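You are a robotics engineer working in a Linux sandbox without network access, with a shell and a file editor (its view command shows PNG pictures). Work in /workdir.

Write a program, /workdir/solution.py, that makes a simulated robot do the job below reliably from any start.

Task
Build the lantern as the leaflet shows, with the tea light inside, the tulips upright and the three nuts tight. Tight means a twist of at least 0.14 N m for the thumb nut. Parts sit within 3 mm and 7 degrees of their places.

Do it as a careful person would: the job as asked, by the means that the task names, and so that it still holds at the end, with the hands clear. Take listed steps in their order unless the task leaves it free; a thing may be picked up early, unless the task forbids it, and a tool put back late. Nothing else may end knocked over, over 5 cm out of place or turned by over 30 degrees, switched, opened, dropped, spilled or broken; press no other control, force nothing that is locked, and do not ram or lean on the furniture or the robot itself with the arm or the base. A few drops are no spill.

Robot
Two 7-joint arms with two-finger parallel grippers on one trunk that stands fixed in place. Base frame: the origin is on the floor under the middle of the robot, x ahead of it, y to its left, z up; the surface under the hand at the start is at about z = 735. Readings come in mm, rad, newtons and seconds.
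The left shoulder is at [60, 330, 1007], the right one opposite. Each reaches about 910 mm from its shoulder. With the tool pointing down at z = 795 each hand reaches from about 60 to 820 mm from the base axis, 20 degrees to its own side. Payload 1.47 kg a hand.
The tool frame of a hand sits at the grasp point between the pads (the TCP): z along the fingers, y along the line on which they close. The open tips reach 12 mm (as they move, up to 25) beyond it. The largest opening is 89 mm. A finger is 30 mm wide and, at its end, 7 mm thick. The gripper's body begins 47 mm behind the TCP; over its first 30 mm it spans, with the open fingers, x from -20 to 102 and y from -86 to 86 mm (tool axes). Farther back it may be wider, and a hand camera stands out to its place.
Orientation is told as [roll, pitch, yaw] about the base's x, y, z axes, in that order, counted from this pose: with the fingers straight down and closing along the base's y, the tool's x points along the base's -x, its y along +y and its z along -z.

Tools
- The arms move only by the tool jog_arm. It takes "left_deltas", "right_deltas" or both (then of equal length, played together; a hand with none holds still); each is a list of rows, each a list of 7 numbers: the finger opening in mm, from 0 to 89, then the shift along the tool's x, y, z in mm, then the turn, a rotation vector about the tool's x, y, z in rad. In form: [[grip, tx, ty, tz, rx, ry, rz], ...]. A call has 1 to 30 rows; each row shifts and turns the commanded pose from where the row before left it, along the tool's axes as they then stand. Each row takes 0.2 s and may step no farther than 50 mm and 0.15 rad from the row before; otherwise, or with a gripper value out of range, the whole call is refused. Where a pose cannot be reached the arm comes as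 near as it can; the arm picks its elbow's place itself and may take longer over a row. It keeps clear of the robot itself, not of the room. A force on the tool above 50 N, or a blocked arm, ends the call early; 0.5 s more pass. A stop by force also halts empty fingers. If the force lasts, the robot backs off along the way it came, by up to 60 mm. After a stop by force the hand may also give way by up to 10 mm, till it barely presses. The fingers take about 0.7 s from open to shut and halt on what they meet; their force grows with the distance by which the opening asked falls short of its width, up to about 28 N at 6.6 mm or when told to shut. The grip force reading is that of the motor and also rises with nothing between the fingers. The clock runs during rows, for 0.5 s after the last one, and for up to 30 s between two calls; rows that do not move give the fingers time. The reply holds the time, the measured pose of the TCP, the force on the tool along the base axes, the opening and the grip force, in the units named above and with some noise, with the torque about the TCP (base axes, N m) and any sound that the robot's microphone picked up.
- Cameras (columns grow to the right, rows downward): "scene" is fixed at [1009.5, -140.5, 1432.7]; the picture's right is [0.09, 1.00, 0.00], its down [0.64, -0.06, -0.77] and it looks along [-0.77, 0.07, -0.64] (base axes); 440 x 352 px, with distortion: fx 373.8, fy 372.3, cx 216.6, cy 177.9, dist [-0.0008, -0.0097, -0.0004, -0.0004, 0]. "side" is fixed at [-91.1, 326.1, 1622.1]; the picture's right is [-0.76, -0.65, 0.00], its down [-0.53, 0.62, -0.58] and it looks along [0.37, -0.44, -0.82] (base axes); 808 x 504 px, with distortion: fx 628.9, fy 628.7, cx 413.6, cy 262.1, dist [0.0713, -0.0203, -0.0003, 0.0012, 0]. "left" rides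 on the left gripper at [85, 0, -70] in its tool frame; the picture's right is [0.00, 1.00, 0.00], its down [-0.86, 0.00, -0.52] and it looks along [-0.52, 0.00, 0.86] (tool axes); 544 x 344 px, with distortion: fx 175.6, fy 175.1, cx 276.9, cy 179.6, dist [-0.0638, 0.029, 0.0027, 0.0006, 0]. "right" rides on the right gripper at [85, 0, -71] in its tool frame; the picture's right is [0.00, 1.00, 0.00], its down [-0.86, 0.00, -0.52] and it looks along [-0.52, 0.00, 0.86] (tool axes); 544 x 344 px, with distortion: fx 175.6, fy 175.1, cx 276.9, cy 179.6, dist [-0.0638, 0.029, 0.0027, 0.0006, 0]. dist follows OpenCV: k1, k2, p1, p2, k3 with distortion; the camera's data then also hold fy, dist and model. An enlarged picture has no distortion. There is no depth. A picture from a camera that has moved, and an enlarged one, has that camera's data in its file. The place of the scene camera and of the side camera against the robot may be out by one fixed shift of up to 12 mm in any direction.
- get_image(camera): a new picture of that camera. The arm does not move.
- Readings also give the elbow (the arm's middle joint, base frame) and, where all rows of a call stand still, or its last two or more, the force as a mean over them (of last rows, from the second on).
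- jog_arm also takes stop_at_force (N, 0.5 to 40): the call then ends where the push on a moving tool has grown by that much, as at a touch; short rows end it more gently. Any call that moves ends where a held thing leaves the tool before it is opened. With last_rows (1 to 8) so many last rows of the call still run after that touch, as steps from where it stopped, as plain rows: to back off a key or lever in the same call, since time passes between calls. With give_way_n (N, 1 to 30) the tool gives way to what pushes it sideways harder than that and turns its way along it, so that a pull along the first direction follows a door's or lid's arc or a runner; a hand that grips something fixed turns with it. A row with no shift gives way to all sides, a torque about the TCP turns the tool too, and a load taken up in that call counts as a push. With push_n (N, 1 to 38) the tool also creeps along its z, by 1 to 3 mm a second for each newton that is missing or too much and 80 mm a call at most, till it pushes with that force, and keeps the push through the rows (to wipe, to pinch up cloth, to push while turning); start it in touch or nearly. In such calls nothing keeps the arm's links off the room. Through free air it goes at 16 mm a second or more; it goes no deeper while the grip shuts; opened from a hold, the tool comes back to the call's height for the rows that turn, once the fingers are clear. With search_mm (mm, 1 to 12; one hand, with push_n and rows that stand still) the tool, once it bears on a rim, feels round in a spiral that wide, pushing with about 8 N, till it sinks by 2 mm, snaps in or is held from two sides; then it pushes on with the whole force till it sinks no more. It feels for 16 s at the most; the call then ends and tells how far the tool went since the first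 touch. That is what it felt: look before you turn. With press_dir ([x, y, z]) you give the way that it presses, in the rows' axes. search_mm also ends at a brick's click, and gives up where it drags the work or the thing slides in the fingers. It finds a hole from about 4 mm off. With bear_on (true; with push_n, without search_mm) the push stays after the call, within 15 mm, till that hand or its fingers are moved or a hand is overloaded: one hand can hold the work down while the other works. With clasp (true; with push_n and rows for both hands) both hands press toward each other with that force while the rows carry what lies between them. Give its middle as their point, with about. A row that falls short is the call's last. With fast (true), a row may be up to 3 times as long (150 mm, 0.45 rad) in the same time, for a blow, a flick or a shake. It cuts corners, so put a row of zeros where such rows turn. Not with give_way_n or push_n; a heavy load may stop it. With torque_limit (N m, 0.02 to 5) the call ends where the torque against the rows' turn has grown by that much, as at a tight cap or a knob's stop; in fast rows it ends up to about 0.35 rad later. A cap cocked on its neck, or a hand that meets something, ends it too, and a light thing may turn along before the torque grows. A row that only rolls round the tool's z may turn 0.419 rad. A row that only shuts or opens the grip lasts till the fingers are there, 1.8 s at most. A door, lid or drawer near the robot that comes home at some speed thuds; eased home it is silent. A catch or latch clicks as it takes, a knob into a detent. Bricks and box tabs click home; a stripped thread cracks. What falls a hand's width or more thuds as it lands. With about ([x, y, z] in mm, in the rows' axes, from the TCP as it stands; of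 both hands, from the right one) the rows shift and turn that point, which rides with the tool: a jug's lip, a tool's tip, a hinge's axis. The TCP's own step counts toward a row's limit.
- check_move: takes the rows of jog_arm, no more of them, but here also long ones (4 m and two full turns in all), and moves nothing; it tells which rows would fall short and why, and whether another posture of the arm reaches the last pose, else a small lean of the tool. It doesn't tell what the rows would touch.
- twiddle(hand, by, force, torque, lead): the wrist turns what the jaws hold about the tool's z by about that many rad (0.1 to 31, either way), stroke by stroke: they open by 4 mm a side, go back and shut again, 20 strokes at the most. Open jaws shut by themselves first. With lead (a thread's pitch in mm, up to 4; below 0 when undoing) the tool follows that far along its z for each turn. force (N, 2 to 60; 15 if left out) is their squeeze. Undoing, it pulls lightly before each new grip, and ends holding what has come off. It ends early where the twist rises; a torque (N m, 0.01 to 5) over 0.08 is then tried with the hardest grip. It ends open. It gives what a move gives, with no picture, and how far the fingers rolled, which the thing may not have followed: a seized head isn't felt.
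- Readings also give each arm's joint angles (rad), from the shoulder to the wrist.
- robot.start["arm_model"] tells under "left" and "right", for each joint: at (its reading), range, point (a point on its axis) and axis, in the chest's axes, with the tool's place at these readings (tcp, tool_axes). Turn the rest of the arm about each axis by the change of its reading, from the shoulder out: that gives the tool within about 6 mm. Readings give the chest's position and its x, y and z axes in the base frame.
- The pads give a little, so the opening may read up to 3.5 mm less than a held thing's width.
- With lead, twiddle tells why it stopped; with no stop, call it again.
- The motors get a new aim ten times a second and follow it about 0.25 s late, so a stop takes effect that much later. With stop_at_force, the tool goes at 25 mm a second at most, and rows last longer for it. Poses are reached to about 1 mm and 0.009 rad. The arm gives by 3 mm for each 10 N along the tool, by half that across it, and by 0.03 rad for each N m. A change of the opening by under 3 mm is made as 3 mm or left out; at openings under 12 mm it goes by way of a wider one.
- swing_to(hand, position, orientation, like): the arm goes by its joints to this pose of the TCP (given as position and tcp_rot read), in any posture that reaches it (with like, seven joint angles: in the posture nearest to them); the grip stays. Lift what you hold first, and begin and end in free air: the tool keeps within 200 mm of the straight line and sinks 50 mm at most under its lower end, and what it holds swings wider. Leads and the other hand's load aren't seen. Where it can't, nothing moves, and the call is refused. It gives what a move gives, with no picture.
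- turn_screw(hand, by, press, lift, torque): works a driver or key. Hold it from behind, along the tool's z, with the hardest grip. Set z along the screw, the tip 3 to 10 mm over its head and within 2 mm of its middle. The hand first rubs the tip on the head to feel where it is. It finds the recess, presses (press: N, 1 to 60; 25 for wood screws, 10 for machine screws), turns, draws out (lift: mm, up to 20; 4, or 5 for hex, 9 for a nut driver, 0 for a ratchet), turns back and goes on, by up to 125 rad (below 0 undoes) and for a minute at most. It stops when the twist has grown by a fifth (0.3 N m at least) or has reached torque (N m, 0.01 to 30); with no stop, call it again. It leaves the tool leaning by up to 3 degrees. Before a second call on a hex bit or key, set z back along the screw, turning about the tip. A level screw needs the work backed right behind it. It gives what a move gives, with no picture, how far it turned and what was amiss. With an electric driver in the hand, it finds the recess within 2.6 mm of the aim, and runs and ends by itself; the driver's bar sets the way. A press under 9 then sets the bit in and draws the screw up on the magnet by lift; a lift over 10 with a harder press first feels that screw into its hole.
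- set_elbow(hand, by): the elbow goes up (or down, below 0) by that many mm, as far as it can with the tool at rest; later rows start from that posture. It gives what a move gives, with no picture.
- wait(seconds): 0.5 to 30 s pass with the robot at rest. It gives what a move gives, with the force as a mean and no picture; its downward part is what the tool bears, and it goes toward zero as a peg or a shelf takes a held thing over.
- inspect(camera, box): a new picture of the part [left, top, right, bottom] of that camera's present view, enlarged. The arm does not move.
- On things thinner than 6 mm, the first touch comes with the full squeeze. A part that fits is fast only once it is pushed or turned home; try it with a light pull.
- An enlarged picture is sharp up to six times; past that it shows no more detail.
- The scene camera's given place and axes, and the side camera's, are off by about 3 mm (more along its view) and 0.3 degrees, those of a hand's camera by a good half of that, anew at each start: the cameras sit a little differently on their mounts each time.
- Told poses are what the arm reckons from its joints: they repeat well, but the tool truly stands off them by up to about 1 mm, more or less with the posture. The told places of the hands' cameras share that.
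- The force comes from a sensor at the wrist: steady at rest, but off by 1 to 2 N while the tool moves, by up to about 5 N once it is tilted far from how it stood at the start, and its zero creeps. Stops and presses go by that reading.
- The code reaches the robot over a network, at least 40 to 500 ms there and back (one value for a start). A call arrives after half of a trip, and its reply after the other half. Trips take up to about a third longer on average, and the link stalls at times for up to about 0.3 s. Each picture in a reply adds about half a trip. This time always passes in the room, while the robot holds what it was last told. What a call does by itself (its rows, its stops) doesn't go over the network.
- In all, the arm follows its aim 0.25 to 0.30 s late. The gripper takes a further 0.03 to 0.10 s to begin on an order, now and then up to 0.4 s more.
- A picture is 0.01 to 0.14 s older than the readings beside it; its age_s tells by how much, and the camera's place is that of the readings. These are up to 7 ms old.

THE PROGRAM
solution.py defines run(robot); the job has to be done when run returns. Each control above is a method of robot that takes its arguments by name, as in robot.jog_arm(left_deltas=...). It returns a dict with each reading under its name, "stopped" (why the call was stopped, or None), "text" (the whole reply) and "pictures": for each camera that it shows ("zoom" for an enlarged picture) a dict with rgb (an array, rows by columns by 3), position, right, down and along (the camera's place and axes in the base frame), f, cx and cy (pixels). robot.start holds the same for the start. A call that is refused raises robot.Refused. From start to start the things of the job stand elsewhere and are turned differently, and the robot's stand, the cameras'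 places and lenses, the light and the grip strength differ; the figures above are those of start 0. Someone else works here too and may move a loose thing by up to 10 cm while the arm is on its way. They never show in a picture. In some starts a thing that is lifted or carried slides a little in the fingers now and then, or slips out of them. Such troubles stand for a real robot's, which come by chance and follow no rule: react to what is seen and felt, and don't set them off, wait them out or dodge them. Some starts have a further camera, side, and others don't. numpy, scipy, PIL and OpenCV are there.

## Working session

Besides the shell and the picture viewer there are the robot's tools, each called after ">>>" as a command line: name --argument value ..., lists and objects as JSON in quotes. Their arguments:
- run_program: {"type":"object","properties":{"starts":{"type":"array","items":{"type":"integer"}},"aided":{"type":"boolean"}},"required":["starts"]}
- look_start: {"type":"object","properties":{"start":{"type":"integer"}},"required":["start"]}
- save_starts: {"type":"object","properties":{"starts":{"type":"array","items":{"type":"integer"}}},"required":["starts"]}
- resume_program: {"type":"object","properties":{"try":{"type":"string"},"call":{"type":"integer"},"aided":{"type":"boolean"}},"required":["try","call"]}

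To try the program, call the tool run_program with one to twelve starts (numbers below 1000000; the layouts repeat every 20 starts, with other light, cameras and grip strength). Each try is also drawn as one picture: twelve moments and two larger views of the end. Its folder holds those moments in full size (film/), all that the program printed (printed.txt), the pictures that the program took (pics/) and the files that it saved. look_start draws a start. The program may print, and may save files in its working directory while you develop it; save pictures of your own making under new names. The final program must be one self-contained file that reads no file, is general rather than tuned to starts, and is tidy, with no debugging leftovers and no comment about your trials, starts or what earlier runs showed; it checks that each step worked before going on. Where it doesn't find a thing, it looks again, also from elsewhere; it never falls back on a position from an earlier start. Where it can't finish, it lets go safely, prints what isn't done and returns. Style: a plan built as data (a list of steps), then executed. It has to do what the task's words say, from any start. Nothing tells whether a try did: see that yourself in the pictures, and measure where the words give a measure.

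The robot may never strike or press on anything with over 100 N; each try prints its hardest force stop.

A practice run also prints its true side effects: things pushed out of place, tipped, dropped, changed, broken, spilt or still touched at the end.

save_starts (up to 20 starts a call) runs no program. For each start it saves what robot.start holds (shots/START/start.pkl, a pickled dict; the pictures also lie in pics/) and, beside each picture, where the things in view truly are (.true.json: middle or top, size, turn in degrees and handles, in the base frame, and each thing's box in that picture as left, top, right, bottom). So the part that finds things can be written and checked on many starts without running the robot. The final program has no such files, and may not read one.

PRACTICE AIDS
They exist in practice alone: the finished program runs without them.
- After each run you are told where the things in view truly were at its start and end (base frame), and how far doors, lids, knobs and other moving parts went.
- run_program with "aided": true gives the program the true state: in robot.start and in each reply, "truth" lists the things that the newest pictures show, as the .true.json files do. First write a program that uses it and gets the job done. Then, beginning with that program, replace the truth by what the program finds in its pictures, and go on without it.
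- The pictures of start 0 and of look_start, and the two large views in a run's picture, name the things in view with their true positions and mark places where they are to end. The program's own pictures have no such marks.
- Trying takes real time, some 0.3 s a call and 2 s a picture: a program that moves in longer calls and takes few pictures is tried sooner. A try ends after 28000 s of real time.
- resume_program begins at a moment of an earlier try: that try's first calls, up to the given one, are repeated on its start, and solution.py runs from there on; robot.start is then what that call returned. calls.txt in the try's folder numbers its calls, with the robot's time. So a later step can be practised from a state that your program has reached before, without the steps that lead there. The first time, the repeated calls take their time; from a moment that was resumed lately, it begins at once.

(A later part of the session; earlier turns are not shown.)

```bash
cd /workdir; ls; wc -l src/*
```

```text
dev
pics
runs
shots
solution.py
src
start0
  113 src/00_head.py
  103 src/10_parts.py
  205 src/15_kinds.py
  346 src/20_vision.py
  236 src/25_bench.py
  219 src/30_hand.py
  184 src/40_moves.py
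  187 src/45_crew.py
  237 src/50_build.py
   52 src/60_plan.py
 1882 total
```

```bash
cd /workdir; cat src/00_head.py src/10_parts.py src/15_kinds.py
```

```text
"""Builds the tulip lantern of the leaflet with a two-armed robot.

Parts are found by colour, measured by fitting their edges in the hand
cameras' pictures, and set in place by touch.  Lengths are in mm, poses are
4 x 4 matrices in the base frame, and a part's frame sits under its middle.
"""
from collections.abc import Callable
from contextlib import contextmanager, suppress
from copy import copy
from dataclasses import dataclass, replace
from functools import cache, cached_property
from itertools import dropwhile, product

import cv2
import numpy as np
from numpy.lib.stride_tricks import sliding_window_view
from scipy.ndimage import gaussian_filter1d
from scipy.optimize import least_squares
from scipy.spatial import ConvexHull, Delaunay
from scipy.spatial.distance import cdist
from scipy.spatial.transform import Rotation
from scipy.stats.qmc import Halton


class Trouble(Exception):
    """An attempt went wrong; the step may be tried again."""


class OutOfReach(Trouble):
    """The arm cannot go there, and has not moved."""


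# ---------------------------------------------------------------- geometry

X, Y, Z = np.eye(3)
STILL = np.eye(4)
FINGERS_DOWN = np.diag([-1.0, 1.0, -1.0, 1.0])


def unit(v):
    return v / np.maximum(np.linalg.norm(v, axis=-1, keepdims=True), 1e-9)


def shift(*v):
    pose = STILL.copy()
    pose[:3, 3] = np.hstack(v) if len(v) > 1 else v[0]
    return pose


def twist(vector):
    pose = STILL.copy()
    pose[:3, :3] = cv2.Rodrigues(np.asarray(vector, float))[0]
    return pose


def turn(axis, degrees):
    return twist(unit(np.asarray(axis, float)) * np.radians(degrees))


def attitude(pose):
    return shift(-pose[:3, 3]) @ pose


def inverse(pose):
    return np.linalg.inv(pose)


def apply(pose, points):
    return np.asarray(points, float) @ pose[:3, :3].T + pose[:3, 3]


def raised(pose, height):
    return shift(0, 0, height) @ pose


def about(point, rotation):
    return shift(point) @ rotation @ shift(-np.asarray(point, float))


def rotation_vector(pose):
    return Rotation.from_matrix(pose[:3, :3]).as_rotvec()


def distance(a, b):
    return float(np.linalg.norm(np.asarray(a, float) - b))


def angle(a, b):
    return float(np.degrees(np.arccos(np.clip(unit(a) @ unit(b), -1, 1))))


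def heading(v):
    return float(np.degrees(np.arctan2(v[1], v[0])))


def direction(degrees):
    return turn(Z, degrees)[:3, 0]


def wrap(degrees, period=360):
    return (degrees + period / 2) % period - period / 2


def align(a, b):
    """The shortest rotation that takes direction a to direction b."""
    return turn(np.cross(a, b) + 1e-8 * X, angle(a, b))


def pointing(yaw, lean=0.0):
    """Tool attitude with the fingers down; a positive lean lifts the camera."""
    return turn(Z, yaw) @ turn(Y, lean) @ FINGERS_DOWN


# ------------------------------------------------------- the robot's sizes

WIDE_OPEN = 89.0
PAD = 15.0
WRIST = 247.0
ELBOW_TUCK = 25.0
EDGE_CONTRAST = 2.0
FIT_NOISE = 0.03
FIXED = 0.01


def fingertip(opening):
    """How far the finger tips reach beyond the TCP; they swing on 55 mm links."""
    return np.sqrt(55.0 ** 2 - (opening / 2 - 8.5) ** 2) - 30.0


@cache
def gripper_boxes(opening):
    """Boxes (low, high) in the tool's frame: fingers, body and, last, the camera."""
    pad, tip = opening / 2, fingertip(opening)
    finger = [((-PAD, pad, tip - 6), (PAD, pad + 7, tip)),
              ((-16, pad, tip - 22), (16, pad + 10, tip - 6)),
              ((-16, pad, tip - 42), (16, pad + 17, tip - 22)),
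              ((-13, pad + 4, -47), (13, pad + 42, tip - 42))]
    boxes = [np.sort(np.array(box, float) * [1, side, 1], 0) for box in finger for side in (1, -1)]
    return boxes + [np.array([(-22.0, -60, -77), (22, 60, -47)]),
                    np.array([(-60.0, -70, -220), (45, 70, -77)]),
                    np.array([(20.0, -25, -130), (104, 25, -47)])]


@cache
def gripper_points(opening):
    lattice = np.array(list(product(np.linspace(0, 1, 9), (0, 1), np.linspace(0, 1, 4))))
    return np.vstack([low + lattice * (high - low) for low, high in gripper_boxes(opening)])


def clearance(tool, opening, points):
    """The least gap between the points and the gripper on its way in along its z."""
    points = apply(inverse(tool), points)
    gaps = [np.maximum(np.maximum(low - 200 * Z - points, points - high), 0)
            for low, high in gripper_boxes(opening)]
    return float(np.linalg.norm(gaps, axis=2).min(initial=99.0))


# ------------------------------------------------------------ edge models

def polygon(sides, first=0.0):
    return np.array([direction(first + 360 * k / sides)[:2] for k in range(sides)])


def rectangle(length, width):
    return np.array([(1, -1), (1, 1), (-1, 1), (-1, -1)]) * [length / 2, width / 2]


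CIRCLE, HEXAGON = polygon(40), polygon(6)


def lathe(profile, section=CIRCLE):
    """Edge samples of a body whose section is scaled along a (scale, z) profile.

    The profile has the body on its left, and its two ends only give the faces
    next to the first and last rim.  A row holds a point, its piece of edge,
    the normals of the faces that meet there, and 1 if they meet sharply.
    """
    rims = np.array([[(*(scale * corner), z) for corner in section] for scale, z in profile])
    sides = np.pad(np.roll(section, -1, 0) - section, [(0, 0), (0, 1)])
    faces = unit(np.cross(sides, np.diff(rims, axis=0)))
    lines = [(rims[k, j - 1], rims[k, j], faces[k - 1, j - 1], faces[k, j - 1])
             for k in range(1, len(rims) - 1) for j in range(len(section))]
    lines += [(rims[k, j], rims[k + 1, j], faces[k, j - 1], faces[k, j])
              for k in range(1, len(rims) - 2) for j in range(len(section))]
    rows = []
    for a, b, first, second in lines:
        count = int(np.ceil(distance(a, b) / 2.0)) if first @ second < 0.99999 else 0
        rows += [np.r_[a + (b - a) * (k + 0.5) / count, (b - a) / count, first, second,
                       first @ second < 0.9] for k in range(count)]
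    return np.array(rows)


def rim(scale, z, section=CIRCLE):
    """The outline of a face that looks up, or of a hole in it."""
    edges = lathe([(scale, z - 1), (scale, z), (0, z)], section)
    edges[:, 6:9] = Z
    return edges


def block(scale, low, high, section=CIRCLE):
    return lathe([(0, low), (scale, low), (scale, high), (0, high)], section)


def placed(pose, edges):
    vectors = edges[:, 3:12].reshape(-1, 3, 3) @ pose[:3, :3].T
    return np.hstack([apply(pose, edges[:, :3]), vectors.reshape(-1, 9), edges[:, 12:]])


def around(edges, radius, angles=range(0, 360, 60)):
    return np.vstack([placed(turn(Z, a) @ shift(radius, 0, 0), edges) for a in angles])


def both_ends(edges, height):
    return np.vstack([edges, placed(about([0, 0, height / 2], turn(X, 180)), edges)])


# --------------------------------------------------------------- the parts

@dataclass(frozen=True, eq=False)
class Hold:
    """A place to pinch a part: the pads close on the frame's origin, along its y."""

    frame: np.ndarray
    width: float
    overlap: float           # how far the finger tips reach past the origin
    leans: tuple = (0,)      # how the fingers may lean, in degrees, while they fit the part
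    short: tuple = (0,)      # how far above its seat the part may be left to slide home

    @property
    def release(self):
        return min(self.width + RELEASE_ROOM, WIDE_OPEN)

    @cache
    def tool(self, lean=0):
        """The tool's pose in the part's frame."""
        return self.frame @ pointing(0, lean) @ shift(0, 0, self.overlap - fingertip(self.width))


@dataclass(frozen=True, eq=False)
class Kind:
    """A sort of part: how it looks, how it may lie and where the fingers take it."""

    name: str
    colour: str
    edges: np.ndarray
    attitudes: list
    holds: list
    period: float = 0        # the turn that leaves it looking the same; 0 if it is round
    steady: float = 0        # the tilt from which it falls back on its foot
    reversible: bool = False
    sheet: bool = False
    holder: np.ndarray = None

    @cached_property
    def height(self):
        return float(self.edges[:, 2].max())

    @cached_property
    def middle(self):
        return Z * self.height / 2

    @cached_property
    def radius(self):
        return float(np.linalg.norm(self.edges[:, :2], axis=1).max())

    @cached_property
    def size(self):
        return float(np.linalg.norm(self.edges[:, :3] - self.middle, axis=1).max())

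    @cached_property
    def spins(self):
        return turned(360, self.period or 15)

    @cached_property
    def flip(self):
        return about(self.middle, turn(Y, 180))

    @cached_property
    def bite(self):
        """How far it can slide in the usual hold before it is lost."""
        return self.height - self.holds[0].frame[2, 3] + self.holds[0].overlap

    @cached_property
    def points(self):
        return self.edges[::1 + len(self.edges) // 150, :3]

    @cached_property
    def shell(self):
        """Points round what shows its colour; the tea light's side is a mirror."""
        return self.edges[:, :3] if self.colour != "white" else block(19, 18, 19)[:, :3]

    @cached_property
    def body(self):
        """Points spread evenly inside the shell."""
        points = self.shell.min(0) + Halton(3, scramble=False).random(600) * np.ptp(self.shell, 0)
        return points[Delaunay(self.shell).find_simplex(points) >= 0][:80]

    @cached_property
    def marks(self):
        """The edges that tell how far it has slid; a sheet is seen edge on, so its corners do."""
        if not self.sheet:
            return self.edges
        corners = self.edges[abs(self.edges[:, 4]) > 1]
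        spread = [placed(shift(0, y, 0), corners) for y in np.linspace(-0.4, 0.4, 9)]
        return np.vstack([self.edges[::12], *spread])


@dataclass(eq=False)
class Part:
    kind: Kind
    pose: np.ndarray
    merit: float = 1.0

    @property
    def middle(self):
        return apply(self.pose, self.kind.middle)

    @property
    def points(self):
        return apply(self.pose, self.kind.points)

    @property
    def upright(self):
        return angle(self.pose[:3, 2], Z) < 5

    @property
    def holder(self):
        """Points on the pin or the stand that keeps it upright."""
        held = self.upright and self.kind.holder is not None
        return apply(self.pose, self.kind.holder[::3, :3]) if held else np.zeros((0, 3))

    def contains(self, point):
        """Whether a point lies in it or within 5 mm of it; the ring holds nothing."""
        faces = ConvexHull(self.points).equations
        return self.kind is not RING and bool(np.all(faces[:, :3] @ point + faces[:, 3] < 5))

    @property
    def likes(self):
        """All the poses that leave it looking as it lies."""
        ends = UPRIGHT + [self.kind.flip] * self.kind.reversible
        return [self.pose @ end @ spin for end in ends for spin in self.kind.spins]


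def turned(period, step):
    return [turn(Z, yaw) for yaw in range(0, period, step)]


def tilted(tilts, period=360, step=18):
    return [yaw @ turn(X, tilt) for tilt in tilts for yaw in turned(period, step)]


def rod_tip(flat, chamfer):
    return lathe([(2.5, -9), (2.5, -8), (2.5, -chamfer), (flat, 0), (0, 0)], polygon(24))


def rod_top(index):
    """In the lantern's frame, the even rods are the long, threaded ones."""
    return ROD_CIRCLE * direction(60 * index) + Z * (SHORT_ROD if index % 2 else LONG_ROD)


ROD_CIRCLE, SHORT_ROD, LONG_ROD = 62.0, 105.8, 120.0
PLATE, LEDGE, PEDESTAL, POST_TOP, RING_TOP = 16.0, 19.5, 52.0, 100.0, 108.0
TIPS = rod_tip(1.5, 1.5), rod_tip(1.0, 1.8)
BASE = np.vstack([block(78.4, 3, PLATE, HEXAGON), block(27.6, 48, 54),
                  around(block(2.5, PLATE, LONG_ROD, polygon(16)), ROD_CIRCLE, (0, 120, 240)),
                  around(block(2.5, PLATE, SHORT_ROD, polygon(16)), ROD_CIRCLE, (60, 180, 300))])
BASE_AND_JIG = np.vstack([BASE[::5], rim(90, 8, HEXAGON)[::3]])[:, :3]

UPRIGHT, LYING = [STILL], tilted([90], 180, 10)
POST_END = np.vstack([around(rim(2.95, 84, polygon(3, 180)), 7.97),
                      rim(5.22, 84, polygon(12)), rim(3.02, 84, polygon(12))])
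POST_SIDES = lathe([(9.78, -1), (9.78, 0), (9.78, 84), (9.78, 85)], polygon(12, 15))

POST_EDGES = np.vstack([POST_SIDES[abs(POST_SIDES[:, 5]) < 0.1], POST_SIDES[::8],
                        both_ends(POST_END, 84)])

POST = Kind(
    "post", "brass", POST_EDGES, turned(60, 10) + LYING,
    [Hold(shift(0, 0, z) @ turn(Z, yaw), 18.9, 14, (0, 15) if z > 50 else ())
     for z, yaw in [(60, 30), (72, 30), (66, 0), (42, 30), (42, 0)]],
    period=60, steady=3, reversible=True, holder=block(2.6, 0, 15, polygon(4)))
BLUE_PANEL = Kind(
    "blue panel", "blue", block(1, 0, 79, rectangle(51, 2)), turned(180, 10) + LYING,
    [Hold(shift(0, 0, 55), 2, 12, (0, 15)),
     Hold(shift(0, 0, 64), 2, 8, (15, 30, 45, 60), (20, 30, 40)),
     Hold(shift(0, 0, 62) @ turn(Z, 90), 51, 4, (30, 45, 60), (32, 40, 48, 56)),
     *[Hold(shift(0, 0, z) @ turn(Z, 90), 51, 4, ()) for z in (8, 24, 40, 72)],
     *[Hold(shift(x, 0, 39.5) @ turn(X, 90) @ face, 79, 4, ())
       for x in (0, 18) for face in turned(360, 180)],
     *[Hold(shift(x, 0, z), 2, 5, ()) for x in (-18, 0, 18) for z in (7, 40, 72)]],
    period=180, steady=60, sheet=True, holder=block(1, 0, 13.5, rectangle(62, 13)))
YELLOW_PANEL = replace(BLUE_PANEL, name="yellow panel", colour="brass")
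CUP = Kind(
    "cup", "brass",
    lathe([(0, 0), (21.8, 0), (22.9, 1.1), (22.9, 12), (21.1, 12), (20.1, 10.5), (20.1, 0)]),
    UPRIGHT + tilted([12, 22, 32]) + [turn(X, 180)], [Hold(shift(0, 0, 8), 45.8, 4)], steady=45)
TEA_LIGHT = Kind(
    "tea light", "white", np.vstack([rim(19.1, 19.2, polygon(120)), block(19.1, 0, 19.2)[::7]]),
    UPRIGHT + tilted([25]), [Hold(shift(0, 0, 14), 38, 2.5)], steady=45)
RING = Kind(
    "ring", "dark",
    np.vstack([lathe([(43.8, 0), (76.1, 0), (76.1, 8), (43.8, 8), (43.8, 0), (76.1, 0)], HEXAGON),
               both_ends(around(rim(3.05, 8), ROD_CIRCLE), 8)]),
    turned(60, 3), [Hold(shift(0, 52, 5) @ face, 28, 3.5) for face in turned(360, 180)],
    period=60, steady=45, reversible=True)
NUT = Kind(
    "nut", "brass", np.vstack([block(10.1, 0, 12), both_ends(rim(2.7, 12), 12)]),
    UPRIGHT + tilted([30, 60], 360, 30) + LYING,
    [Hold(shift(0, 0, 6), 20, 3, (0, 15, 30)), Hold(shift(0, 0, 6) @ turn(X, 90), 12, 3, ())],
    steady=35, reversible=True)
ROOF = Kind(
    "roof", "blue", np.vstack([rim(47.1, 8.5), rim(15.1, 48.2), block(36, 0, 6)[:120:20]]),
    UPRIGHT + tilted([8, 16]), [Hold(shift(0, 0, 47), 30, 10, (0, 15))], steady=30)

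KINDS = {CUP: 1, TEA_LIGHT: 1, POST: 6, BLUE_PANEL: 3, YELLOW_PANEL: 3, RING: 1, NUT: 3, ROOF: 1}

TABLE, BOARD_THICKNESS, TABLE_MARGIN = 735.0, 12.0, 150.0
BOARD_GREEN = np.array([72.0, 92.0, 76.0])
CRUISE, CARRY = 55.0, 30.0
```

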